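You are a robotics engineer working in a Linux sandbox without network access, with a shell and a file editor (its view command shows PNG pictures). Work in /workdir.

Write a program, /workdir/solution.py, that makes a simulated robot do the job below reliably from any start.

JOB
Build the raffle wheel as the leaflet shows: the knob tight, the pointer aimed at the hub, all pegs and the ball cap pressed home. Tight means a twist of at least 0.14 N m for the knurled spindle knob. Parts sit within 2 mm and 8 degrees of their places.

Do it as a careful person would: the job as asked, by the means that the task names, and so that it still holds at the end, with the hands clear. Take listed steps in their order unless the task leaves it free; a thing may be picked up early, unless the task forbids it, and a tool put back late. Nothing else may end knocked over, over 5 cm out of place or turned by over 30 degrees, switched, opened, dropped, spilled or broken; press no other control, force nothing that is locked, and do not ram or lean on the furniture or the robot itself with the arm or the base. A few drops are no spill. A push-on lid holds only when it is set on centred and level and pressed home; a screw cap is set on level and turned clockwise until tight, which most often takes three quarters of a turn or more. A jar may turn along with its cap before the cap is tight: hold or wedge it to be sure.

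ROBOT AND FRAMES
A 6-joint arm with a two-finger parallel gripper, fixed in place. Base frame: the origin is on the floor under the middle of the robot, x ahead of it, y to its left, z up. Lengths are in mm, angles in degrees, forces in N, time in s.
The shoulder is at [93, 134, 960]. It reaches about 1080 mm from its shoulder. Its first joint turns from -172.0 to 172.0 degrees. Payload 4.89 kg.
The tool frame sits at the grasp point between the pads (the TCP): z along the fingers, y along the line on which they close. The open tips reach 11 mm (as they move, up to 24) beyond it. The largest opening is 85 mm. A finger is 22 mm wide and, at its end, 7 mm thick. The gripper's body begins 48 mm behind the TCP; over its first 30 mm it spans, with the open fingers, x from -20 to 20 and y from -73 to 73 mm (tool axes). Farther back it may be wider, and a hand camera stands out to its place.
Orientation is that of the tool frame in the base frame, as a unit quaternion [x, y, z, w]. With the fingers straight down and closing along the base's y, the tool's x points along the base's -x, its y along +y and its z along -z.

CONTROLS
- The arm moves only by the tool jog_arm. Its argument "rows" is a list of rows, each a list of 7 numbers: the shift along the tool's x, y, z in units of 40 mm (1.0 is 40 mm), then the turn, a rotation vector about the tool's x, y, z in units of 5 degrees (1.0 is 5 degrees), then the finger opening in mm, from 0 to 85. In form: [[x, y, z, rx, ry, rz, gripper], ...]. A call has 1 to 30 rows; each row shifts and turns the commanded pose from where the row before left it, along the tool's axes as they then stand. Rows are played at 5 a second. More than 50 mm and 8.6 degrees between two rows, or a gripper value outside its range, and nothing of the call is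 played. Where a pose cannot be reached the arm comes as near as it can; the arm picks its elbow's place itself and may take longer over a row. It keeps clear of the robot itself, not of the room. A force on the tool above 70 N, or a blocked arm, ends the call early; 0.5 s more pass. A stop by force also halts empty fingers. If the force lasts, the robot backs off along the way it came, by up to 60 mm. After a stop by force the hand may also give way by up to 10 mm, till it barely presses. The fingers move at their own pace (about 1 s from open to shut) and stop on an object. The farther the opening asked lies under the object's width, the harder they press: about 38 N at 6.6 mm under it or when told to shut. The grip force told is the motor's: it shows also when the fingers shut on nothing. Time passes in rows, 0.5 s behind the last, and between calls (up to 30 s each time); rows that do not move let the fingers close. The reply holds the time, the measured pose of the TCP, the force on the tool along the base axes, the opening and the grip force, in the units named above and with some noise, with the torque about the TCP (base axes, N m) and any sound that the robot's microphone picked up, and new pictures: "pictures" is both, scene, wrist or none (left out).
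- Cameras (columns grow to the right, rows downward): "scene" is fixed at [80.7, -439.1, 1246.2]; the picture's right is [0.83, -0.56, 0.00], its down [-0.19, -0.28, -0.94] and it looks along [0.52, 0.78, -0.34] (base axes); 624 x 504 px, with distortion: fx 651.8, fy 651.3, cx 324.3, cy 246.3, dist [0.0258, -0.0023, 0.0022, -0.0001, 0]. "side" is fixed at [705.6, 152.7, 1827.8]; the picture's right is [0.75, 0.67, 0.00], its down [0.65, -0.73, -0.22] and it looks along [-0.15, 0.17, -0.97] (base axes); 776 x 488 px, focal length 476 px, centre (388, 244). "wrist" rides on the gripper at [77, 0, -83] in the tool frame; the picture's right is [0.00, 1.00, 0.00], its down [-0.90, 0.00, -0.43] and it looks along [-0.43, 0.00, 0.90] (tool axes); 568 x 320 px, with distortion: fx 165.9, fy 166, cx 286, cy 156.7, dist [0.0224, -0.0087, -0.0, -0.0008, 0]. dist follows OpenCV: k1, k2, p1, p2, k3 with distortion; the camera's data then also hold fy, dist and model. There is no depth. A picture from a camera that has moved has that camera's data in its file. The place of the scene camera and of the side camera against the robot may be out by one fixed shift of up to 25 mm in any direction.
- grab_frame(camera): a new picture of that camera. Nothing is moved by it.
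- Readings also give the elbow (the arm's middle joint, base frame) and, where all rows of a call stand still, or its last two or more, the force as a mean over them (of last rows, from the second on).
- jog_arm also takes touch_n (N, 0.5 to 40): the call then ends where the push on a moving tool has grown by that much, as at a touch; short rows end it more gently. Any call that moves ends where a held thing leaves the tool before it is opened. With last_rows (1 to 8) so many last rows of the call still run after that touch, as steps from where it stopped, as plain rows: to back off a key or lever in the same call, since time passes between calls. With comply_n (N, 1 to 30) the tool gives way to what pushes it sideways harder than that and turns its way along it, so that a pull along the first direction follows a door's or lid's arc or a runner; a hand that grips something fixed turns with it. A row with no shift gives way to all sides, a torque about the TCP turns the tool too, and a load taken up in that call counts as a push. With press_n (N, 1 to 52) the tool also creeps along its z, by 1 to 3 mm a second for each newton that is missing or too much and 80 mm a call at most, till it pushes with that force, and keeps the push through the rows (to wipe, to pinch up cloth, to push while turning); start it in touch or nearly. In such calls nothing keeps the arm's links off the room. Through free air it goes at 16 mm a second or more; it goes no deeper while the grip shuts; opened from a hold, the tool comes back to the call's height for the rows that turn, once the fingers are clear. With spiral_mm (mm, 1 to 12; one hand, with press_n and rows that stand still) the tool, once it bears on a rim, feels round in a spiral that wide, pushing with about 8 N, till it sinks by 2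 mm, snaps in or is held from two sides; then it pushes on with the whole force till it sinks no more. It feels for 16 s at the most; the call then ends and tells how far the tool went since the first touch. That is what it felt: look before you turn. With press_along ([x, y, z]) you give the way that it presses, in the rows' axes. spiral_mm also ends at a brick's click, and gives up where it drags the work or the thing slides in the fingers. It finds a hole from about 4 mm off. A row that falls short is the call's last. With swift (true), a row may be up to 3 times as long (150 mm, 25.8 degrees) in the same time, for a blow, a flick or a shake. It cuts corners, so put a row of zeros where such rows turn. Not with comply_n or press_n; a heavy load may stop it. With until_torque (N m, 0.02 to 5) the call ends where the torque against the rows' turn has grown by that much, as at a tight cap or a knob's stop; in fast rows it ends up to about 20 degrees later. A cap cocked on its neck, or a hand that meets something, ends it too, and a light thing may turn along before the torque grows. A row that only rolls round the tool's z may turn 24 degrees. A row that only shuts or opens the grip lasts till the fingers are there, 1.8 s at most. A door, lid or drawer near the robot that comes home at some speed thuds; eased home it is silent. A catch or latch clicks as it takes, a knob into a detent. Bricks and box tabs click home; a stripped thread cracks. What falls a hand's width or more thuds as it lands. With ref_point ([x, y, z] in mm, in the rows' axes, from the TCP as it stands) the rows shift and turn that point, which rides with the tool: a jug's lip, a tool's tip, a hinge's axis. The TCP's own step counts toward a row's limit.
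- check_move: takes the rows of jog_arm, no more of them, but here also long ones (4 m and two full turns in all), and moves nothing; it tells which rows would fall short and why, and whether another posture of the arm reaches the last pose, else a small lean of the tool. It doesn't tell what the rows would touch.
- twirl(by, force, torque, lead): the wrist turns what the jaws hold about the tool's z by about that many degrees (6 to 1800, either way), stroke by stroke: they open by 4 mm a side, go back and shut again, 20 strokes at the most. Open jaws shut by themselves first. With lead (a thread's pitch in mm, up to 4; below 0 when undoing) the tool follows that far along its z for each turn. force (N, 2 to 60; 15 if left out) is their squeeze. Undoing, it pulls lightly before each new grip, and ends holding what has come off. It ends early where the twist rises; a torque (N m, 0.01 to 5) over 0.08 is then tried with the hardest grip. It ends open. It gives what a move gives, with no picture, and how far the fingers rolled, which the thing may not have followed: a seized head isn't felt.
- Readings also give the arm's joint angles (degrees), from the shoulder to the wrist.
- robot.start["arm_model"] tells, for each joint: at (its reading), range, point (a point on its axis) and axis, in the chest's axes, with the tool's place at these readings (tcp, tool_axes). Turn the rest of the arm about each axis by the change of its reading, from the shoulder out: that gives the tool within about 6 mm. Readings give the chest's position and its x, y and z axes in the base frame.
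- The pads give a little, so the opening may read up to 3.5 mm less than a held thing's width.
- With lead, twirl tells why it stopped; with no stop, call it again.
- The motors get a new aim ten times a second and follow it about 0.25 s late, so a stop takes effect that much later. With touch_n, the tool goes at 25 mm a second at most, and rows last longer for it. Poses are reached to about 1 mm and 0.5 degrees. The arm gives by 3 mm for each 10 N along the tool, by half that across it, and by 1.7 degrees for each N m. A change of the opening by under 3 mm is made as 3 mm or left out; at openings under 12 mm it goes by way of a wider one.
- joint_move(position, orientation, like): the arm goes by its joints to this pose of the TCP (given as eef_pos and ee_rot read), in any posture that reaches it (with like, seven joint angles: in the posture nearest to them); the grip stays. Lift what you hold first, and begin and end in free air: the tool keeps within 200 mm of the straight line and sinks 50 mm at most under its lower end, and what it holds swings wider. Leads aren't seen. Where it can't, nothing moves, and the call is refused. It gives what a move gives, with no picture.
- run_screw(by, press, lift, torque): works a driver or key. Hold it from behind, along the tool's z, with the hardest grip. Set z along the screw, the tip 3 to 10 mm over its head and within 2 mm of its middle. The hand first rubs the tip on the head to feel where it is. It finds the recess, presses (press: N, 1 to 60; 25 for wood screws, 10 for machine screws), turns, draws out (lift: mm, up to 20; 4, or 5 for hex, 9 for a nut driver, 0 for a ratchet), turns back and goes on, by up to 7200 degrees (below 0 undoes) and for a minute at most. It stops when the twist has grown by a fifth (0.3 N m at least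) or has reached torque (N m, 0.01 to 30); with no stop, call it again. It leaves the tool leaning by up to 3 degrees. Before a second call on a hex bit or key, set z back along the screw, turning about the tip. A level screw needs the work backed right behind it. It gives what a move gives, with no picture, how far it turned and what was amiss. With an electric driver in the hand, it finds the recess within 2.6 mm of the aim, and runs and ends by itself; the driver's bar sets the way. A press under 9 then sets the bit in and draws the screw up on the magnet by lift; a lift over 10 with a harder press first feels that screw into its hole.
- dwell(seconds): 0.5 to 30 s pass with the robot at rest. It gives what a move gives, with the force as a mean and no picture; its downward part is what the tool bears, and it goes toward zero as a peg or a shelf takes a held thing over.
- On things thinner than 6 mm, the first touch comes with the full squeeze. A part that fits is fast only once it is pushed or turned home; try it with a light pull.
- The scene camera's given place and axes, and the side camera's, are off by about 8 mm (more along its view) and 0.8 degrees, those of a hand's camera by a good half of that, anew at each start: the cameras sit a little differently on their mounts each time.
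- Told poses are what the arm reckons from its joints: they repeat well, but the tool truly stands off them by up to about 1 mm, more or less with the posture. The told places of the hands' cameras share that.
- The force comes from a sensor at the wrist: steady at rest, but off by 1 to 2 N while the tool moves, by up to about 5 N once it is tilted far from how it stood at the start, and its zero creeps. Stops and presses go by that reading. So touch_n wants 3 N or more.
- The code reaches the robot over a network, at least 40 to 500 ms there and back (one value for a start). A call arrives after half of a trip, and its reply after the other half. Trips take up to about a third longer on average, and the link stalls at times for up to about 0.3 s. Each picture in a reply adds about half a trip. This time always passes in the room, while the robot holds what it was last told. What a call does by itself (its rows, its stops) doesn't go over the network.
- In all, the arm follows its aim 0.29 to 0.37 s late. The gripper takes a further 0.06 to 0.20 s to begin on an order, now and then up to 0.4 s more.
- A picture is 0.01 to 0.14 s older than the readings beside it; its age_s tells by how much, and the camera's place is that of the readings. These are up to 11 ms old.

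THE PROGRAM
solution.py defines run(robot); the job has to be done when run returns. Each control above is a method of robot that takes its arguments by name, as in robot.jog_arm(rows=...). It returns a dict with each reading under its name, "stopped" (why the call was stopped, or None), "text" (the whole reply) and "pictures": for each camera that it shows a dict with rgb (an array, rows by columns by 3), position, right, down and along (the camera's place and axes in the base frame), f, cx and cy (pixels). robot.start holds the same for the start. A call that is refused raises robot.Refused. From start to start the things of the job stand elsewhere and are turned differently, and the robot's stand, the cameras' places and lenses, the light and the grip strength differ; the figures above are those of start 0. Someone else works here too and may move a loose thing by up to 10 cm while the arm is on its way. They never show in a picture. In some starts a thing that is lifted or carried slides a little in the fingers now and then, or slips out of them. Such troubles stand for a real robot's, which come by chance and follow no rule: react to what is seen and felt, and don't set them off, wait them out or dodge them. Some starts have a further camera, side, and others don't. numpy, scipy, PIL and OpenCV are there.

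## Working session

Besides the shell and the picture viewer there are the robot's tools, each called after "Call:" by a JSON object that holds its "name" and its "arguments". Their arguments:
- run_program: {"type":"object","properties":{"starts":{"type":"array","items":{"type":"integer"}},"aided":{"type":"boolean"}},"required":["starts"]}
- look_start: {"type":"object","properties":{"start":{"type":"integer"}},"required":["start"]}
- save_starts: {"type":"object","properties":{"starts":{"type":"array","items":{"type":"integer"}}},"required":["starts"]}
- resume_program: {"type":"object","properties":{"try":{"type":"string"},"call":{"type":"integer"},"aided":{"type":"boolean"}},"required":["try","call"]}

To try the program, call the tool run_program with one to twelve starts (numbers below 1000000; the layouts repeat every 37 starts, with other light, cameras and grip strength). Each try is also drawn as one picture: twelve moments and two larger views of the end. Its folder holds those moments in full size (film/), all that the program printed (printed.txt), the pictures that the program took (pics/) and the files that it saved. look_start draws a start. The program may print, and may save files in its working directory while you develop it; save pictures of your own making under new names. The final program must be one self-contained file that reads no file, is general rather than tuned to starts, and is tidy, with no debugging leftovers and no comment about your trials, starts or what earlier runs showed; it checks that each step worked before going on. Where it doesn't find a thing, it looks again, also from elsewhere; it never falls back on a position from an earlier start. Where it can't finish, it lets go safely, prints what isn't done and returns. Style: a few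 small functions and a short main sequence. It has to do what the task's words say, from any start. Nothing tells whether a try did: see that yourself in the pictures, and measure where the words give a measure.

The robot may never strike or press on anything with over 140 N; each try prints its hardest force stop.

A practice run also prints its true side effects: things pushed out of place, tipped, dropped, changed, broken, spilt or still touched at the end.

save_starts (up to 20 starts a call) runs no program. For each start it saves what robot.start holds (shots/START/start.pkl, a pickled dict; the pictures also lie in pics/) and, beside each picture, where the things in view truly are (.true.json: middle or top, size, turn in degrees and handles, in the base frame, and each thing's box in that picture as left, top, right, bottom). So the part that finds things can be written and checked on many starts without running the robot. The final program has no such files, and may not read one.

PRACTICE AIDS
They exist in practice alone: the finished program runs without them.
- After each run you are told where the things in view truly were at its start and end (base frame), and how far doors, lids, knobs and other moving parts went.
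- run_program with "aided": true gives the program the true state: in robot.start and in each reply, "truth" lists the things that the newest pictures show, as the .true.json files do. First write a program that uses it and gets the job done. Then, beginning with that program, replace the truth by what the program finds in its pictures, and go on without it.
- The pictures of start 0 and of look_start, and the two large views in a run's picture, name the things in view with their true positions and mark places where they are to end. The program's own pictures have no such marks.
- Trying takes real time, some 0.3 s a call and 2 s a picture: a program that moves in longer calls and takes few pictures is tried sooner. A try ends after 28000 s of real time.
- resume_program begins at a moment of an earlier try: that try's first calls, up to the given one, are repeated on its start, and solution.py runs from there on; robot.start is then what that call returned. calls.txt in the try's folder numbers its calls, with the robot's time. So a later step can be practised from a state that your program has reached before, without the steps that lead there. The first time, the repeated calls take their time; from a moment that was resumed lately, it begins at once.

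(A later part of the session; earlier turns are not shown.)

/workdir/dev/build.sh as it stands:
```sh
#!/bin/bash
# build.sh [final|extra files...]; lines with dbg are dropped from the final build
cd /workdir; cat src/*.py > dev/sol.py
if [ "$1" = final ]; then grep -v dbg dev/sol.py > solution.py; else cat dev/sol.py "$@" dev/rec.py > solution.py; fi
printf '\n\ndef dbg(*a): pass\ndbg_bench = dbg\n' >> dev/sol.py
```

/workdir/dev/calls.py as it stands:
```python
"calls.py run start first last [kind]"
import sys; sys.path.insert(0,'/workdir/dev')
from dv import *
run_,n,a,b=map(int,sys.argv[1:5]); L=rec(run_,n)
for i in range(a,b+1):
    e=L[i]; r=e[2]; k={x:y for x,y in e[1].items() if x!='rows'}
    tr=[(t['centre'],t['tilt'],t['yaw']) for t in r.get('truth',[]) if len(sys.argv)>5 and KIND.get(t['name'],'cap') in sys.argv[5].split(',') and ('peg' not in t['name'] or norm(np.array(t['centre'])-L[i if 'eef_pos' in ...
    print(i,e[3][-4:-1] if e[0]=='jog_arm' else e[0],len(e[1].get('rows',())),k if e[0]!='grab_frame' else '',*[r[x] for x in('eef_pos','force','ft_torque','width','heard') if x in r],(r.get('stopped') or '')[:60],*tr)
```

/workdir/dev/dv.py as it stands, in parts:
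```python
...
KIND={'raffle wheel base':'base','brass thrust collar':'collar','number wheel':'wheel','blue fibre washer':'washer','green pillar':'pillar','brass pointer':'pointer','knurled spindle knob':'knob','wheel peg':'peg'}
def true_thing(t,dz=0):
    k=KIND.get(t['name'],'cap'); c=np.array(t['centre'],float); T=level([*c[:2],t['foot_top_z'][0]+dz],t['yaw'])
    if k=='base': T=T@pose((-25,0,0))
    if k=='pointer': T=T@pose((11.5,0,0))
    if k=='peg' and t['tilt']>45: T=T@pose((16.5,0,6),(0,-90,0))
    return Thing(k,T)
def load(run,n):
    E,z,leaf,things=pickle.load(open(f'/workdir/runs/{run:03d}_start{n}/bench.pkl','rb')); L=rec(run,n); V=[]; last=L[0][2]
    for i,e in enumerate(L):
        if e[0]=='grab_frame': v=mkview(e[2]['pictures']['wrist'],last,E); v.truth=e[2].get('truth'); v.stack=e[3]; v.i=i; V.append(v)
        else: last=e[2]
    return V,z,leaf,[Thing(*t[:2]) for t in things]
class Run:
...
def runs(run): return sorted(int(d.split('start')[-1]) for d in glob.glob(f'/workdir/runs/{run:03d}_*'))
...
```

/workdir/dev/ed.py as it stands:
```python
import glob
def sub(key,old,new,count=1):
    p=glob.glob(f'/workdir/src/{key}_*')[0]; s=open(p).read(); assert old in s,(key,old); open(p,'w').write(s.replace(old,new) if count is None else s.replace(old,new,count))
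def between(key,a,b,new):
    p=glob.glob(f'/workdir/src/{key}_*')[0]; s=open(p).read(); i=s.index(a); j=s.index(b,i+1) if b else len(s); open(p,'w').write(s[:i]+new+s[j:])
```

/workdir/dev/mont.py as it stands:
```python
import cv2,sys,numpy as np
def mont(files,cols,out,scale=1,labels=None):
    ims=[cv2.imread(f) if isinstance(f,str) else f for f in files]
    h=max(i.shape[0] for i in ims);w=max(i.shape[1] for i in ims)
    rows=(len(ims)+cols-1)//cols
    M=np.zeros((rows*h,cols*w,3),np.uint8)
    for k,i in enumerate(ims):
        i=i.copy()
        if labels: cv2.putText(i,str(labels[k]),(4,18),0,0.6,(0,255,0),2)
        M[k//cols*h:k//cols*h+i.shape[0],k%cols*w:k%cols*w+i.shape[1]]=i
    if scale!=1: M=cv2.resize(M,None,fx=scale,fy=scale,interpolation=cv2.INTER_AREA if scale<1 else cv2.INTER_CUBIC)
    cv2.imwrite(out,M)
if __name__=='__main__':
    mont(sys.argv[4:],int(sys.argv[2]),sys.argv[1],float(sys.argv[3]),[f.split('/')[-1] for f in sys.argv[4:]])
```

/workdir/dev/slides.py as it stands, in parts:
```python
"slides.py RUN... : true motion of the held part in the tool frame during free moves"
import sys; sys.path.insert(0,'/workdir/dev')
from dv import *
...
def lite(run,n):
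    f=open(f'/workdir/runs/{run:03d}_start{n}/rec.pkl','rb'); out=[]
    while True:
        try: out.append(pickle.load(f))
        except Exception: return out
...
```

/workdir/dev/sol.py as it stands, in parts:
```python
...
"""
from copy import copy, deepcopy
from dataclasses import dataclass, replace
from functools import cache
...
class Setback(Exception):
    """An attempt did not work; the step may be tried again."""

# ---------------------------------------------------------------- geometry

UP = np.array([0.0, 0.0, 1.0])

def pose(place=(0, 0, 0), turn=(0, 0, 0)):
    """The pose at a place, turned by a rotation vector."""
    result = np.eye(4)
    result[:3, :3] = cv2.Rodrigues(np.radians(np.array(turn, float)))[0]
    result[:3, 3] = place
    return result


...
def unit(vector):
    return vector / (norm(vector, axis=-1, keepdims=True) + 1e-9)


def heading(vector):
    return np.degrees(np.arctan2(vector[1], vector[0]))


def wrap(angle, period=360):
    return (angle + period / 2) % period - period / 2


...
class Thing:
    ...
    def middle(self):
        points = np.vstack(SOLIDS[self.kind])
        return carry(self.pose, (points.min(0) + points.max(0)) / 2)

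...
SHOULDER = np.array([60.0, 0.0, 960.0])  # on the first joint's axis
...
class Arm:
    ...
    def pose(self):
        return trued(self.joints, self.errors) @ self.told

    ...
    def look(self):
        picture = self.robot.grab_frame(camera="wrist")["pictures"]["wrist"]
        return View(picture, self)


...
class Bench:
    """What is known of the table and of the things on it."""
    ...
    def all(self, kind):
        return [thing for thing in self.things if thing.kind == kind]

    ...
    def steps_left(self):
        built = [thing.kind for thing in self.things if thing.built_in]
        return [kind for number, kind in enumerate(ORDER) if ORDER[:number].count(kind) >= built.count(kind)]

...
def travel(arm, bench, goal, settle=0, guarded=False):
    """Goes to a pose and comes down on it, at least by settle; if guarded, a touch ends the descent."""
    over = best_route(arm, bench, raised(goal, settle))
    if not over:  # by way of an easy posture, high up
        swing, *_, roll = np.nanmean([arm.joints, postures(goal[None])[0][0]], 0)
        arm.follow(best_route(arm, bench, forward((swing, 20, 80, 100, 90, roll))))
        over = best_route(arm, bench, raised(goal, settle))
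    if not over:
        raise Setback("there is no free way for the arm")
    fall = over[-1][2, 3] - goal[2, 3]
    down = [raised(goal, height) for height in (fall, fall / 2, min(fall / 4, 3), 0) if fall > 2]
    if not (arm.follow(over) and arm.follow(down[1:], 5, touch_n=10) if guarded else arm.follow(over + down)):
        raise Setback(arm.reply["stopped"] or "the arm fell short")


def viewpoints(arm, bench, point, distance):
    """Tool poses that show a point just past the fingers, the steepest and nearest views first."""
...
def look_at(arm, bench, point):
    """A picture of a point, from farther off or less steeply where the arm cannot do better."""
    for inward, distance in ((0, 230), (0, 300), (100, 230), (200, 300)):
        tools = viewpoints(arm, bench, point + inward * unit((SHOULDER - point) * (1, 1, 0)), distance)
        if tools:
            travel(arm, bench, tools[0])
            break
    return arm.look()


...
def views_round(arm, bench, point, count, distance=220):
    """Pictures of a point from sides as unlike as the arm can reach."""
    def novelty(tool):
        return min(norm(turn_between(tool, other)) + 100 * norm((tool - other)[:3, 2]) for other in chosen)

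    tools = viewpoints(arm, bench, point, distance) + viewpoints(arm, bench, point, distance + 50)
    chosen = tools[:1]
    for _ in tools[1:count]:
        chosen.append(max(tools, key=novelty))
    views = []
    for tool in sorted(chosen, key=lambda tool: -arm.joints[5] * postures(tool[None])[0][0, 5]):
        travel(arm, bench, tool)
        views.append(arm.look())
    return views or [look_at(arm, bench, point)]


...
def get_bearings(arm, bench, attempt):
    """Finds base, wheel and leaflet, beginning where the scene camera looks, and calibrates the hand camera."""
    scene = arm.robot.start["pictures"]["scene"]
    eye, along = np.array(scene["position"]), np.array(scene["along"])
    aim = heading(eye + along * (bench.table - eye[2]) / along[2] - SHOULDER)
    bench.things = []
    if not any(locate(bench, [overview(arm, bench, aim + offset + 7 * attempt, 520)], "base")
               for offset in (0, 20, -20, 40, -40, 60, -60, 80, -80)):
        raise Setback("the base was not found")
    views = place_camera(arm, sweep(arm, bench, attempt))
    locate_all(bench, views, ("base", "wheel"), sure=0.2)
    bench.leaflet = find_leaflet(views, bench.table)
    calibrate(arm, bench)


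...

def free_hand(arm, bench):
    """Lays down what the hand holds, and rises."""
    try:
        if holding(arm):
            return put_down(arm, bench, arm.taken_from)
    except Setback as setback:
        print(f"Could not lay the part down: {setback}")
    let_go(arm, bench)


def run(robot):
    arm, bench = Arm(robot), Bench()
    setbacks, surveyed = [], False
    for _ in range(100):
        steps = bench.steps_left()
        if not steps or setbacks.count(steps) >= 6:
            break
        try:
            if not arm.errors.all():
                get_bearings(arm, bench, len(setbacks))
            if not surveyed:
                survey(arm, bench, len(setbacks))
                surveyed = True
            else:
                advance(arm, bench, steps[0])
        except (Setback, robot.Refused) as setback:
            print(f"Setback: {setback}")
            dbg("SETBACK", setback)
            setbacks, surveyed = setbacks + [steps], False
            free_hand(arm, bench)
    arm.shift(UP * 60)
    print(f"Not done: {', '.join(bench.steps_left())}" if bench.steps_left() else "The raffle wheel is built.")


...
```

```bash
cd /workdir && cat > /tmp/e.py <<'EOF'
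import sys; sys.path.insert(0,'/workdir/dev')
from ed import *
sub('a','from copy import copy, deepcopy\n','from contextlib import suppress\nfrom copy import copy, deepcopy\n')
sub('a','''

# ---------------------------------------------------------------- geometry''','''

class NoWay(Setback):
    """The arm cannot get to a pose."""


# ---------------------------------------------------------------- geometry''')
sub('f','raise Setback("there is no free way for the arm")','raise NoWay("there is no free way for the arm")')
between('f','''        tools = viewpoints(arm, bench, point + inward''','    return arm.look()','''        for tool in viewpoints(arm, bench, point + inward * unit((SHOULDER - point) * (1, 1, 0)), distance)[:1]:
            with suppress(NoWay):
                travel(arm, bench, tool)
                return arm.look()
''')
sub('g','''        travel(arm, bench, tool)
        views.append(arm.look())
''','''        with suppress(NoWay):
            travel(arm, bench, tool)
            views.append(arm.look())
''')
sub('g','''7 * attempt, 520)], "base")''','''7 * attempt, 520)], "base", sure=0.3)''')
between('j','def run(robot):','        try:','''def run(robot):
    arm, bench = Arm(robot), Bench()
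    setbacks, surveyed = [], False
    while (steps := bench.steps_left()) and setbacks.count(steps) < ATTEMPTS and arm.reply["time_s"] < PATIENCE:
''')
sub('j','''the job

def free_hand''','''the job

ATTEMPTS = 8  # at each step
PATIENCE = 8000  # seconds for the whole job


def free_hand''')
EOF
python /tmp/e.py && dev/build.sh; cat dev/dv.py; cat dev/slides.py | head -20; grep -n "pillar" runs/030_start257/dbg.txt | cut -c1-150
```

```text
import sys,pickle,glob,json; sys.path.insert(0,'/workdir/dev')
from sol import *
import sol
from mont import mont
np.set_printoptions(suppress=True,linewidth=200,precision=2)
MOUNT=pose((76.9,0,-83.03),(-20,-20,88.37))
class Fake:
    def __init__(s,start):
        T=pose(start['eef_pos'],Rotation.from_quat(start['ee_rot']).as_rotvec(degrees=True))@MOUNT
        s.start={**start,'pictures':{**start.get('pictures',{}),'wrist':dict(rgb=np.zeros((9,9,3)),f=1,cx=0,cy=0,position=T[:3,3],right=T[:3,0],down=T[:3,1],along=T[:3,2])}}
class Real:
    def __init__(s,start): s.start=start
def mkview(pic,reply,errors=np.zeros(10)):
    a=Arm(Fake(reply)); a.errors=np.array(errors,float); v=View(pic,a); v.tool=a.pose; return v
def start(n): return pickle.load(open(f'/workdir/shots/{n}/start.pkl','rb'))
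def truth(n):
    out={}
    for f in glob.glob(f'/workdir/shots/{n%37}/pics/*.true.json'):
        for t in json.load(open(f))['things']: out[(t['name'],tuple(t['centre']))]=t
    return list(out.values())
def rec(run,n):
    f=open(f'/workdir/runs/{run:03d}_start{n}/rec.pkl','rb'); out=[]
    while True:
        try: e=pickle.load(f)
        except Exception: return out
        for p in e[2]['pictures'].values(): p['rgb']=cv2.imdecode(p['rgb'],1)
        out.append(e)
def startno(run): return int(glob.glob(f'/workdir/runs/{run:03d}_*')[0].split('start')[-1])
def show(v,things=(),box=None,k=2,mask=True,pad=12):
    pts=[v.project(outline(v,t)[0]) for t in things]
    if isinstance(box,str):
        uv=np.vstack(pts); c=(uv.min(0)+uv.max(0))/2; r=(uv.max(0)-uv.min(0)).max()/2+pad; box=[*(c-r),*(c+r)]; k=k/(2*r)
    if box is None: box=[0,0,*v.rgb.shape[1::-1]]
    im=v.rgb[...,::-1].copy()
    if mask: im[...,0]+=(1-v.clear)*60
    M=np.array([[k,0,-box[0]*k],[0,k,-box[1]*k]],float)
    im=cv2.warpAffine(im,M,(int(round((box[2]-box[0])*k)),int(round((box[3]-box[1])*k))),flags=cv2.INTER_CUBIC).clip(0,255).astype(np.uint8)
    for t,uv in zip(things,pts):
        uv=(uv-box[:2])*k
        for p in uv.clip(-9,9999): cv2.circle(im,tuple(np.round(p).astype(int).tolist()),1 if k>3 else 0,(255,255,0),-1)
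        if len(uv): cv2.putText(im,f'{t.kind[:3]}{t.score*100:.0f}',tuple(uv.max(0).clip(-99,9999).astype(int).tolist()),0,.4,(255,0,0),1)
    return im
S11=(3,8,11,12,15,18,20,21,24,30,33,36)
def views11(n):
    E,z=pickle.load(open('/workdir/dev/cal11.pkl','rb'))[n]; L=rec(11,n); V=[]
    for i,e in enumerate(L):
        if e[0]=='grab_frame': V.append(mkview(e[2]['pictures']['wrist'],L[i-1][2],E)); V[-1].truth=e[2]['truth']
    return V,z+.5
KIND={'raffle wheel base':'base','brass thrust collar':'collar','number wheel':'wheel','blue fibre washer':'washer','green pillar':'pillar','brass pointer':'pointer','knurled spindle knob':'knob','wheel peg':'peg'}
def true_thing(t,dz=0):
    k=KIND.get(t['name'],'cap'); c=np.array(t['centre'],float); T=level([*c[:2],t['foot_top_z'][0]+dz],t['yaw'])
    if k=='base': T=T@pose((-25,0,0))
    if k=='pointer': T=T@pose((11.5,0,0))
    if k=='peg' and t['tilt']>45: T=T@pose((16.5,0,6),(0,-90,0))
    return Thing(k,T)
def load(run,n):
    E,z,leaf,things=pickle.load(open(f'/workdir/runs/{run:03d}_start{n}/bench.pkl','rb')); L=rec(run,n); V=[]; last=L[0][2]
    for i,e in enumerate(L):
        if e[0]=='grab_frame': v=mkview(e[2]['pictures']['wrist'],last,E); v.truth=e[2].get('truth'); v.stack=e[3]; v.i=i; V.append(v)
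        else: last=e[2]
    return V,z,leaf,[Thing(*t[:2]) for t in things]
class Run:
    "a recorded run: state(i) is what the program believed when it made call i"
    def __init__(s,run,n):
        s.L=rec(run,n); s.mount=Arm(Real(s.L[0][2])).mount if run>17 and s.L[0][2].get('time_s')==0 else MOUNT; s.S={}; s.n=n; f=open(f'/workdir/runs/{run:03d}_start{n}/state.pkl','rb')
        while True:
            try: e=pickle.load(f); s.S[e[0]]=e[1:]
            except Exception: break
    def arm(s,i):
        j=i
        while 'eef_pos' not in s.L[j][2]: j-=1
        a=Arm(Fake(s.L[j][2])); a.mount=s.mount; E,z,h,T=s.S[max(i,1)]; a.errors=E; a.held=h and Thing(*h); return a
    def bench(s,i):
        E,z,h,T=s.S[i]; b=Bench(); b.table=z; b.things=[Thing(*t[:3]) for t in T]
        for t,u in zip(b.things,T): t.on=None if u[3] is None else b.things[u[3]]
        return b
    def view(s,i): return View(s.L[i][2]['pictures']['wrist'],s.arm(i))
    def looks(s,*names): return [i for i,e in enumerate(s.L) if e[0]=='grab_frame' and all(n in e[3] for n in names)]
    def true(s,i,kind,near):
        return min((t for t in s.L[i][2]['truth'] if KIND.get(t['name'],'cap')==kind),key=lambda t:norm(np.array(t['centre'])-near),default=None)
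def runs(run): return sorted(int(d.split('start')[-1]) for d in glob.glob(f'/workdir/runs/{run:03d}_*'))
def profile(v,T,r,z0,z1,k=12,step=2,gamma=1):
    "picture laid on the plane through T's z axis that faces the camera"
    z=T[:3,2]; x=unit(np.cross(z,T[:3,3]-v.pose[:3,3])); Z,X=np.meshgrid(np.arange(z1,z0,-1/k),np.arange(-r,r,1/k),indexing='ij')
    im=sample(v.rgb,v.project(T[:3,3]+Z[...,None]*z+X[...,None]*x)).clip(0,255); im=np.ascontiguousarray((255*(im/255)**gamma).astype(np.uint8)[...,::-1])
    for h in range(int(np.ceil(z0/step))*step,z1,step):
        y=int((z1-h)*k); cv2.putText(im,str(h),(0,y+4),0,.38,(255,0,0))
        for u in range(-int(r/step)*step+step,r,step): im[y-1:y+1,int((u+r)*k)-1:int((u+r)*k)+1]=(255,0,0) if u else (0,0,255)
    return im
"slides.py RUN... : true motion of the held part in the tool frame during free moves"
import sys; sys.path.insert(0,'/workdir/dev')
from dv import *
import dv
def lite(run,n):
    f=open(f'/workdir/runs/{run:03d}_start{n}/rec.pkl','rb'); out=[]
    while True:
        try: out.append(pickle.load(f))
        except Exception: return out
if __name__=='__main__':
  for run in map(int,sys.argv[1:]):
    for n in runs(run):
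        L=lite(run,n); S={}; f=open(f'/workdir/runs/{run:03d}_start{n}/state.pkl','rb')
        while True:
            try: e=pickle.load(f); S[e[0]]=e[3]
            except Exception: break
        last=None; picks=0
        for i,e in enumerate(L):
            if 'eef_pos' not in e[2]: continue
            h=S.get(i); r=e[2]; picks+='take_hold' in e[3] and 'fingers' in e[3]
17:[73 112] pillar 1 [0.72 0.24]
506:[729 1240] pillar [619.63 253.13 765.09] False cost 47.69
507:[731 1243]   refresh pillar 0.89 [ 0.24 -0.27 -0.  ] [ 0.   -0.    0.46]
508:[733 1246]   refresh pillar 0.84 [-0.01  0.43 -0.49] [ 0.   -0.    0.15]
590:[857 1418] SETBACK the pillar did not go home
593:[883 1458] threaded pillar 0.23 0.01 [-0.07 -0.3  14.85]
601:[899 1479] pillar 1 [0.66 0.54]
602:[905 1506]  examine pillar 0.66 [619.9  253.11 765.09] [(0.82, 1.0), (0.62, 0.0)]
604:[905 1506] pillar [620.53 253.12 765.09] False cost 55.16
605:[907 1512]   refresh pillar 0.83 [-0.35  0.08 -0.  ] [ 0.   -0.    0.68]
606:[909 1515]   refresh pillar 0.81 [-0.2   0.17 -0.55] [ 0.   -0.   -0.08]
```

```bash
cd /workdir && sed -n 509,535p runs/030_start257/dbg.txt | cut -c1-170; grep -n " try" runs/030_start257/dbg.txt | awk -F: '$1>508' | cut -c1-120; cat > dev/pillar.py <<'EOF'
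"true yaw and place of pillar/pointer against the post at each try"
import sys; sys.path.insert(0,'/workdir/dev')
from slides import *
for run in map(int,sys.argv[2:]):
  for n in runs(run):
    L=lite(run,n); S={}; f=open(f'/workdir/runs/{run:03d}_start{n}/state.pkl','rb')
    while True:
        try: e=pickle.load(f); S[e[0]]=e[3]
        except Exception: break
    out=[]; held=None
    for i,e in enumerate(L):
        held=S.get(i,held) if i in S else held
        if held and held[0]==sys.argv[1] and 'slides_on' in e[3] and 'slides_on' not in L[i-1][3]:
            T={KIND.get(t['name']):t for t in L[i-1][2].get('truth',[])}
            if sys.argv[1] in T and 'base' in T:
                p,b=true_thing(T[sys.argv[1]]),true_thing(T['base']); d=(inv(b.pose)@p.pose)
                out.append(f"({d[0,3]-150:.1f},{d[1,3]:.1f},{wrap(heading(d[:,0]),90):.1f}/{T[sys.argv[1]]['tilt']:.0f})")
    print(run,n,' '.join(out))
EOF
python dev/pillar.py pillar 30 24 23
```

```text
[736 1252]   grip 25.9 [0.1, 0.2, 0.0] [0.08 0.15 0.08]
[738 1253]   in hand 0.69 0.85 0.39 [-1.07  0.    1.01] 0.8
[740 1258]   in hand 0.71 0.87 0.44 [-0.98  0.    1.01] 1.33
[740 1258]   pin 0.64 [ 1.13 -0.63  0.  ] base 0.79 [-0.41 -1.12 -0.  ]
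[743 1261]   in hand 0.76 0.85 0.42 [-0.45 -0.    0.35] 1.56
[746 1265]    aimed [-0.62  0.7  49.18]
[747 1267]    slide 5 37.78 [-0.6, -0.3, -0.3]
[748 1269]    slide 9 38.08 [-0.3, -0.4, -0.2]
[748 1269]    try 0.7 0.62 False [-0.03 -0.01 38.08] [-0.3, -0.4, -0.2]
[750 1270]   in hand 0.69 0.83 0.43 [-0.71 -0.    0.67] 1.5
[752 1274]   in hand 0.71 0.83 0.41 [-1.1  -0.    1.13] 1.03
[752 1274]   pin 0.53 [-2.34 -0.52 -0.  ] base 0.77 [-2.16 -0.41 -0.  ]
[755 1278]   in hand 0.73 0.86 0.43 [-0.77 -0.    0.63] 1.32
[758 1282]    aimed [ 0.03  0.53 49.48]
[759 1284]    slide 5 37.78 [0.5, 1.9, 0.5]
[760 1285]    slide 9 37.58 [0.6, 1.2, 0.4]
[760 1285]    try 0.39 -0.17 False [ 0.16  0.67 37.58] [0.6, 1.2, 0.4]
[762 1287]   in hand 0.8 0.84 0.39 [-0.62 -0.    0.55] 1.34
[764 1290]   in hand 0.7 0.87 0.43 [-1.12 -0.    1.08] 1.08
[764 1290]   pin 0.63 [ 2.04 -0.22 -0.  ] base 0.74 [ 0.64 -0.34 -0.  ]
[767 1294]   in hand 0.76 0.88 0.47 [-0.78 -0.    0.71] 1.58
[770 1298]    aimed [-0.45 -0.79 50.18]
[771 1300]    slide 5 37.78 [-0.2, 0.0, 0.5]
[772 1302]    slide 9 37.68 [-0.1, 0.3, 0.2]
[772 1302]    try -1.21 0.45 False [-0.26  0.2  37.68] [-0.1, 0.3, 0.2]
[774 1304]   in hand 0.69 0.79 0.42 [-0.66 -0.    0.49] 1.32
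[776 1307]   in hand 0.67 0.89 0.43 [-1.05 -0.    1.04] 1.17
517:[748 1269]    try 0.7 0.62 False [-0.03 -0.01 38.08] [-0.3, -0.4, -0.2]
525:[760 1285]    try 0.39 -0.17 False [ 0.16  0.67 37.58] [0.6, 1.2, 0.4]
533:[772 1302]    try -1.21 0.45 False [-0.26  0.2  37.68] [-0.1, 0.3, 0.2]
541:[784 1318]    try -0.6 0.43 False [-0.24  0.45 37.48] [0.9, 1.8, -0.1]
549:[796 1335]    try -0.13 -1.21 False [-0.23  0.38 37.38] [0.5, 0.7, 0.0]
557:[808 1351]    try -0.28 -0.14 False [-0.15  0.23 37.68] [-0.3, 0.3, 0.2]
565:[820 1367]    try 1.25 0.03 False [-0.28  0.03 37.38] [0.1, -0.6, 0.4]
573:[832 1384]    try -0.88 0.5 False [ 0.07  0.09 37.88] [-0.2, 0.1, 0.4]
581:[844 1400]    try -1.17 -1.05 False [-0.62  0.35 37.88] [-0.1, 0.5, -0.1]
589:[856 1417]    try 0.01 -0.42 False [-0.74  0.16 37.48] [-1.0, -0.2, 0.3]
614:[923 1540]    try -0.43 -0.48 True [-0.47  0.74  0.04] [0.1, 0.2, 0.1]
630:[946 1575]    try -0.39 -0.58 True [ 0.43  0.16 -0.36] [-0.9, -0.6, 2.4]
645:[970 1608]    try 0.33 -0.17 False [ 0.23 -0.86  7.68] [-3.1, -4.7, 8.0]
655:[984 1624]    try -0.93 0.31 False [-0.01 -0.86  7.98] [-3.0, -4.5, 8.4]
664:[997 1639]    try -0.08 0.66 False [-0.41 -0.47  8.5 ] [-4.8, -2.9, 8.4]
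681:[1018 1662]    try 0.76 -0.55 True [0.53 0.99 0.51] [-1.4, 3.5, 16.4]
30 119 
30 122 
30 140 (0.1,-0.6,0.0/0) (1.1,-1.6,0.0/0) (0.1,-0.6,0.0/0) (2.1,-0.6,0.0/0) (2.1,-0.6,0.0/0) (0.1,-1.6,0.0/0) (1.1,-0.6,0.0/0) (0.1,-1.6,-1.0/0)
30 146 
30 251 (0.1,-0.6,-1.0/0)
30 253 (0.1,0.6,-0.0/0)
30 254 (-0.5,0.0,0.0/0)
30 255 (1.0,-0.8,0.0/0)
30 256 (-1.0,-1.0,1.0/0)
30 257 (1.0,0.0,-1.0/0) (-1.0,-1.0,0.0/0) (1.0,-2.0,0.0/0) (-1.0,-2.0,0.0/0) (2.0,-1.0,0.0/0) (1.0,-1.0,0.0/0) (1.0,1.0,0.0/0) (1.0,-1.0,0.0/0) (2.0,-2.0,0.0/0) (1.0,-1.0,0.0/0) (1.0,-1.0,0.0/0)
30 258 (0.3,1.5,1.0/0)
30 259 
24 202 (-0.2,-1.2,0.0/0)
24 203 (-2.0,-1.0,-1.0/0)
24 208 (1.0,-1.0,0.0/3) (1.0,-1.0,0.0/0)
24 225 (-1.0,-1.0,0.0/0)
24 229 (1.0,0.0,0.0/0)
24 230 (-0.6,1.7,0.0/0)
24 231 (-1.0,0.0,0.0/0)
24 232 (1.0,0.2,0.0/0) (1.0,-0.8,0.0/1) (-1.0,0.2,0.0/0) (1.0,1.2,1.0/0)
24 233 (-1.0,0.2,0.0/0)
24 234 
24 236 (-1.0,0.0,0.0/0)
24 252 (2.0,0.0,-1.0/0) (1.0,-1.0,0.0/1) (1.0,-2.0,0.0/1)
23 202 (0.5,-0.4,0.0/180) (1.2,0.3,0.0/180)
23 203 
23 204 (-1.0,1.0,0.0/0)
23 205 (0.3,-0.3,1.0/0) (0.3,-0.3,1.0/0) (0.3,-0.3,1.0/1)
23 206 (0.3,-0.2,0.0/0)
23 207 (0.0,-1.0,0.0/0)
23 208 
23 209 (1.0,0.8,1.0/0)
23 210 (-1.0,-1.0,0.0/0)
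23 211 (1.6,1.0,0.0/0)
23 212 (0.4,-1.2,0.0/0)
23 213 (2.3,-2.0,0.0/1) (1.6,-1.3,0.0/0)
```

```bash
cd /workdir && cat runs/030_start258/printed.txt; grep -n "washer\|SETBACK\|examine\|^\[[0-9 ]*\] peg [0-9]\|comb\|hunt\|cal \|fingers" runs/030_start258/dbg.txt | cut -c1-150 | head -90
```

```text
Setback: the pictures of the wheel do not agree
Setback: no washer was found
Setback: the peg is not where it was
Setback: the fingers met something on their way to the peg
Setback: no peg was found
The raffle wheel is built.
cpu 299
2:[18 22] fingers 0.78 [1.57 1.61 6.13]
6:[34 55] cal [ 2.29  1.45  5.71 -0.34 -0.36  0.27 -0.03 -0.06 -0.16 -0.07] 751.14 [0.1, 0.72, 0.81, 0.75, 0.79, 0.74, 0.81, 0.78]
7:[34 55] SETBACK the pictures of the wheel do not agree
9:[54 83] fingers 0.78 [1.56 1.6  6.15]
13:[70 112] cal [ 2.37  1.62  5.59 -0.33 -0.3  -0.1   0.03 -0.07 -0.12 -0.02] 750.41 [0.75, 0.77, 0.68, 0.76, 0.72, 0.8, 0.75, 0.71]
24:[114 189]  examine collar 0.7 [690.19 271.72 755.41] [(0.77, 1.0), (0.3, 0.0)]
28:[114 189] washer 1 [0.53]
29:[120 211]  examine washer 0.53 [713.82 391.39 752.91] [(0.52, 1.0)]
31:[120 211] peg 3 [0.84 0.76 0.6  0.5  0.32]
32:[126 228]  examine peg 0.6 [577.23 510.14 756.41] [(0.81, -0.0)]
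59:[168 295] SETBACK no washer was found
62:[192 325] threaded washer 0.36 0.02 [ 0.48 -0.76  0.51]
72:[208 345] washer 1 [0.56]
73:[214 366]  examine washer 0.56 [715.22 391.84 752.91] [(0.59, 1.0)]
75:[214 366] peg 3 [0.73 0.73 0.62 0.33 0.32]
76:[214 366] washer [715.02 392.15 752.91] False cost 14.89
77:[216 377]   refresh washer 0.67 [ 0.53 -0.44 -0.  ] [-0. -0.  0.]
78:[218 379]   refresh washer 0.63 [-0.49  0.16 -0.18] [-0. -0.  0.]
80:[220 383]   refresh washer 0.66 [-0.18  0.29 -0.  ] [-0.  0.  0.]
185:[362 722] SETBACK the peg is not where it was
196:[408 791]  examine pillar 0.62 [877.69 384.51 765.41] [(0.66, 1.0), (0.63, -0.0)]
198:[408 791] peg 2 [0.74 0.33]
199:[414 808]  examine peg 0.33 [896.74 388.78 756.41] [(0.33, -0.0)]
200:[414 808] comb [0.54 0.49 0.47 0.46]
201:[420 852]  examine peg 0.54 [446.69 457.1  800.22] [(0.55, -0.0)]
205:[426 864] SETBACK the fingers met something on their way to the peg
216:[472 939]  examine pillar 0.58 [877.72 383.91 765.41] [(0.7, 1.0), (0.63, -0.0)]
218:[472 939] peg 2 [0.71 0.3  0.29]
219:[478 957]  examine peg 0.3 [890.66 388.79 756.41] [(0.34, 0.0)]
220:[484 970]  examine peg 0.29 [790.97 150.43 756.41] []
221:[484 970] comb [0.53 0.53 0.52 0.52]
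222:[490 1013]  examine peg 0.53 [334.98 504.27 776.81] [(0.49, 0.0)]
223:[496 1024]  examine peg 0.52 [446.99 456.66 800.22] [(0.43, -0.0), (0.35, 0.0)]
224:[502 1038]  examine peg 0.48 [320.39 499.86 776.81] [(0.34, -0.0)]
225:[506 1046] hunt [-27.07 447.02 750.41] []
226:[510 1059] hunt [152.93 807.02 750.41] [0.35]
227:[514 1071] hunt [152.93 267.02 750.41] [0.51]
228:[520 1081]  examine peg 0.51 [173.6   76.28 756.41] []
229:[524 1093] hunt [152.93 627.02 750.41] []
230:[528 1103] hunt [152.93 447.02 750.41] []
231:[532 1115] hunt [332.93 627.02 750.41] [0.71 0.69]
232:[534 1120]  examine peg 0.71 [513.72 852.23 756.41] []
233:[538 1129] hunt [512.93 267.02 750.41] [0.4]
234:[542 1140] hunt [692.93 267.02 750.41] [0.68 0.43]
235:[548 1153]  examine peg 0.68 [464.39 100.89 756.41] []
236:[552 1166] hunt [512.93 627.02 750.41] [0.86 0.75]
237:[558 1181]  examine peg 0.86 [656.09 439.39 756.41] []
238:[564 1191]  examine peg 0.75 [665.75 433.89 756.41] []
239:[569 1203] hunt [872.93 627.02 750.41] [0.4 0.4]
240:[573 1214] hunt [512.93 447.02 750.41] [0.87]
241:[578 1227] hunt [872.93 447.02 750.41] [0.61 0.44]
242:[584 1239]  examine peg 0.61 [747.28 564.33 756.41] []
618:[1076 1803] SETBACK no peg was found
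629:[1122 1875]  examine pillar 0.61 [878.29 384.53 765.41] [(0.72, 1.0), (0.62, 0.0)]
631:[1122 1875] peg 1 [0.62 0.46 0.26]
632:[1128 1893]  examine peg 0.62 [560.4  535.41 756.41] [(0.82, 0.0)]
```

```bash
cd /workdir && cat > /tmp/t.py <<'EOF'
import sys; sys.path.insert(0,'/workdir/dev')
from dv import *
R=Run(30,258)
for i in (114,360,362,408,472,560,1122):
    j=i
    while not R.L[j][2].get('truth'): j-=1
    print(i,[(t['centre'],t['tilt']) for t in R.L[j][2]['truth'] if 'peg' in t['name'] and t['tilt']>30], 'bench', [p.middle.round() for p in R.bench(max(k for k in R.S if k<=i+12)).all('peg') if p.lying])
EOF
python /tmp/t.py; sed -n 180,185p runs/030_start258/dbg.txt | cut -c1-150; grep -n "^\[[0-9 ]*\] peg \[.*True" runs/030_start258/dbg.txt | cut -c1-100
```

```text
114 [([706.0, 331.0, 756.0], 90), ([578.0, 509.0, 756.0], 90), ([873.0, 500.0, 756.0], 90)] bench [array([873., 500., 756.]), array([706., 331., 756.])]
360 [([578.0, 509.0, 756.0], 90), ([447.0, 457.0, 799.0], 90)] bench [array([577., 510., 756.])]
362 [([578.0, 509.0, 756.0], 90), ([447.0, 457.0, 799.0], 90)] bench [array([577., 510., 756.])]
408 [([578.0, 509.0, 756.0], 90), ([447.0, 457.0, 799.0], 90)] bench [array([577., 509., 756.])]
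472 [([578.0, 509.0, 756.0], 90), ([447.0, 457.0, 799.0], 90)] bench [array([577., 510., 756.])]
560 [([578.0, 509.0, 756.0], 90), ([447.0, 457.0, 799.0], 90)] bench [array([577., 510., 756.])]
1122 [([561.0, 535.0, 756.0], 90)] bench [array([561., 535., 756.])]
[356 714]    press 8 -0.51 0.6 
[357 715]    press 8 -2.61 0.3 
[358 716]    press 48 -5.51 0.4 
[359 717]    press 48 -7.61 0.4 
[362 722]   refresh peg 0.25 [ 1.16  5.4  -0.  ] [ 0.  0. -0.]
[362 722] SETBACK the peg is not where it was
105:[259 586] peg [705.43 331.39 756.41] True cost 137.33
153:[319 662] peg [873.72 500.74 756.41] True cost 129.95
202:[420 852] peg [447.33 457.53 800.22] True cost 130.55
243:[584 1239] peg [577.09 510.1  756.41] True cost 205.29
633:[1128 1893] peg [560.73 535.2  756.41] True cost 214.14
```

```bash
cd /workdir && sed -n 160,180p runs/030_start258/dbg.txt | cut -c1-130; sed -n 202,205p runs/030_start258/dbg.txt | cut -c1-130; python dev/calls.py 30 258 420 427 | cut -c1-220; cat dev/at.py; python dev/at.py 30 258:424:peg 258:422:peg && echo ok
```

```text
[331 684]   in hand 0.18 0.47 1.12 [0.77 0.   0.39] -0.0
[331 684]   refresh wheel 0.77 [ 2.45 -1.16  0.21] [-0.21  0.01  0.94]
[334 688]   in hand 0.19 0.4 0.96 [ 0.67 -0.    0.31] -0.0
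[334 688]   refresh wheel 0.78 [-0.2   0.23 -0.58] [ 0.11 -0.1   0.02]
[337 692]    aimed [-0.15 -0.21 11.49]
[338 692]    press 8 9.39 0.0 
[339 693]    press 8 6.39 2.1 
[340 694]    press 8 5.69 2.6 
[341 695]    press 8 4.09 6.0 
[342 696]    press 8 3.89 8.3 
[343 697]    press 22 3.49 6.0 
[344 698]    press 22 1.99 8.8 
[345 699]    press 22 0.09 10.7 
[346 700]    press 22 -2.61 11.4 
[347 701]    press 22 -5.11 11.4 
[347 701]    try -0.35 0.21 True [-0.25 -1.6  -4.83] [-5.8, -5.2, 19.4]
[352 710]    press 8 7.1 0.4 
[353 711]    press 8 4.69 1.0 
[354 712]    press 8 3.79 1.0 
[355 713]    press 8 1.39 1.0 
[356 714]    press 8 -0.51 0.6 
[420 852] peg [447.33 457.53 800.22] True cost 130.55
[422 859]   refresh peg 0.66 [-2.09  0.73  0.  ] [-1.03  0.   -0.  ]
[424 860]   refresh peg 0.57 [ 0.16 -0.16 -0.18] [-0.49  0.   -0.  ]
[426 864] SETBACK the fingers met something on their way to the peg
420 grab_frame 0  
421 ['reach_for', 'travel', 'follow'] 26 {} [428.9, 472.3, 889.0] [0.4, 1.4, 0.3] [-0.06, 0.12, -0.1] 24.1 
422 grab_frame 0  
423 ['reach_for', 'travel', 'follow'] 2 {} [427.0, 473.1, 843.1] [0.4, 1.3, 0.0] [-0.07, 0.07, -0.08] 24.1 
424 grab_frame 0  
425 ['lower', 'glide', 'follow'] 5 {'touch_n': 6} [428.1, 473.3, 823.8] [0.8, 1.3, -0.6] [-0.09, 0.05, -0.12] 24.1 
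426 ['lower', 'glide', 'follow'] 8 {'touch_n': 4} [427.6, 472.7, 829.1] [0.4, 1.1, -0.9] [-0.12, -0.01, -0.05] 24.1 
427 ['free_hand', 'let_go', 'fingers'] 1 {} [427.6, 472.7, 829.1] [0.5, 0.9, -1.0] [-0.11, 0.01, -0.05] 24.1 
"at.py RUN start:call[:kind[:zoom]] ... : pictures with the believed outlines"
import sys; sys.path.insert(0,'/workdir/dev')
from dv import *
ims=[]; C={}
for a in sys.argv[2:]:
    w=a.split(':'); n,i=int(w[0]),int(w[1]); R=C.setdefault(n,None) or Run(int(sys.argv[1]),n); C[n]=R
    while R.L[i][0]!='grab_frame': i-=1
    v=R.view(i); b=R.bench(i); arm=R.arm(i); T=[t for t in b.things if len(w)>2 and w[2] in(t.kind,'all')]
    if len(w)>2 and w[2]=='held': T=[Thing(arm.held.kind,arm.pose@arm.held.pose)]
    if len(w)>3:
        T=[min(T,key=lambda t:norm((t.middle-arm.pose[:3,3])[:2]))]; im=show(v,T if w[3]!='n' else [],box=(lambda c:[*(c-(71,40)),*(c+(71,40))])(v.project(T[0].middle)),k=4,mask=w[3]!='n')
    else: im=show(v,T,k=1,mask=bool(T))
    cv2.putText(im,f'{n}:{i}',(4,14),0,.5,(0,255,255)); ims.append(im)
mont(ims,3,'/tmp/a.png',1)
ok
```

```bash
cd /workdir && cat > /tmp/t.py <<'EOF'
import sys; sys.path.insert(0,'/workdir/dev')
from slides import *
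L=lite(30,258)
for i in (424,425,426,427,428):
    r=L[i][2]; print(i,L[i][1] if i==426 else '',r.get('time_s'),r.get('stopped'),r['text'][:300].replace('\n',' ') if i==426 else '',[(t['centre'],t['tilt']) for t in r['truth'] if 'peg' in t['name'] and t['tilt']>30 or t['name']=='number wheel'])
EOF
python /tmp/t.py
```

```text
424  None None  [([382.0, 396.0, 797.0], 0), ([578.0, 509.0, 756.0], 90), ([447.0, 457.0, 799.0], 90)]
425  862.1 None  [([382.0, 396.0, 797.0], 0), ([578.0, 509.0, 756.0], 90), ([447.0, 457.0, 799.0], 90)]
426 {'rows': [[0.018540983434666237, -0.005888198090578862, 0.006551062020419804, 0.0, 0.0, 0.0, 24.0], [0.018540983434666237, -0.005888198090578862, 0.006551062020419804, 0.0, 0.0, 0.0, 24.0], [-0.025839218518305528, 1.655381172533434e-05, -0.018061339562696354, 0.0, 0.0, 0.0, 24.0], [-0.025839218518305528, 1.655381172533434e-05, -0.018061339562696354, 0.0, 0.0, 0.0, 24.0], [-0.025839218518305528, 1.655381172533434e-05, -0.018061339562696354, 0.0, 0.0, 0.0, 24.0], [-0.025839218518305528, 1.655381172533434e-05, -0.018061339562696354, 0.0, 0.0, 0.0, 24.0], [-0.025839218518305528, 1.655381172533434e-05, -0.018061339562696354, 0.0, 0.0, 0.0, 24.0], [-0.025839218518305528, 1.655381172533434e-05, -0.018061339562696354, 0.0, 0.0, 0.0, 24.0]], 'touch_n': 4} 864.4 None time_s: 864.4 eef_pos: [427.6, 472.7, 829.1] ee_rot: [0.307, 0.832, -0.159, 0.434] force: [0.4, 1.1, -0.9] ft_torque: [-0.12, -0.01, -0.05] width: 24.1 gripper_force: 0.1 joint angles: [58.1, 39.8, 0.0, 99.6, 127.4, 144.2, 104.9] elbow: [198.1, 234.9, 1286.1] joints allow a turn about the tool's z o [([382.0, 396.0, 797.0], 0), ([578.0, 509.0, 756.0], 90), ([447.0, 457.0, 799.0], 90)]
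427  865.4 None  [([382.0, 396.0, 797.0], 0), ([578.0, 509.0, 756.0], 90), ([447.0, 457.0, 799.0], 90)]
428  866.9 None  [([382.0, 396.0, 797.0], 0), ([578.0, 509.0, 756.0], 90), ([447.0, 457.0, 799.0], 90)]
```

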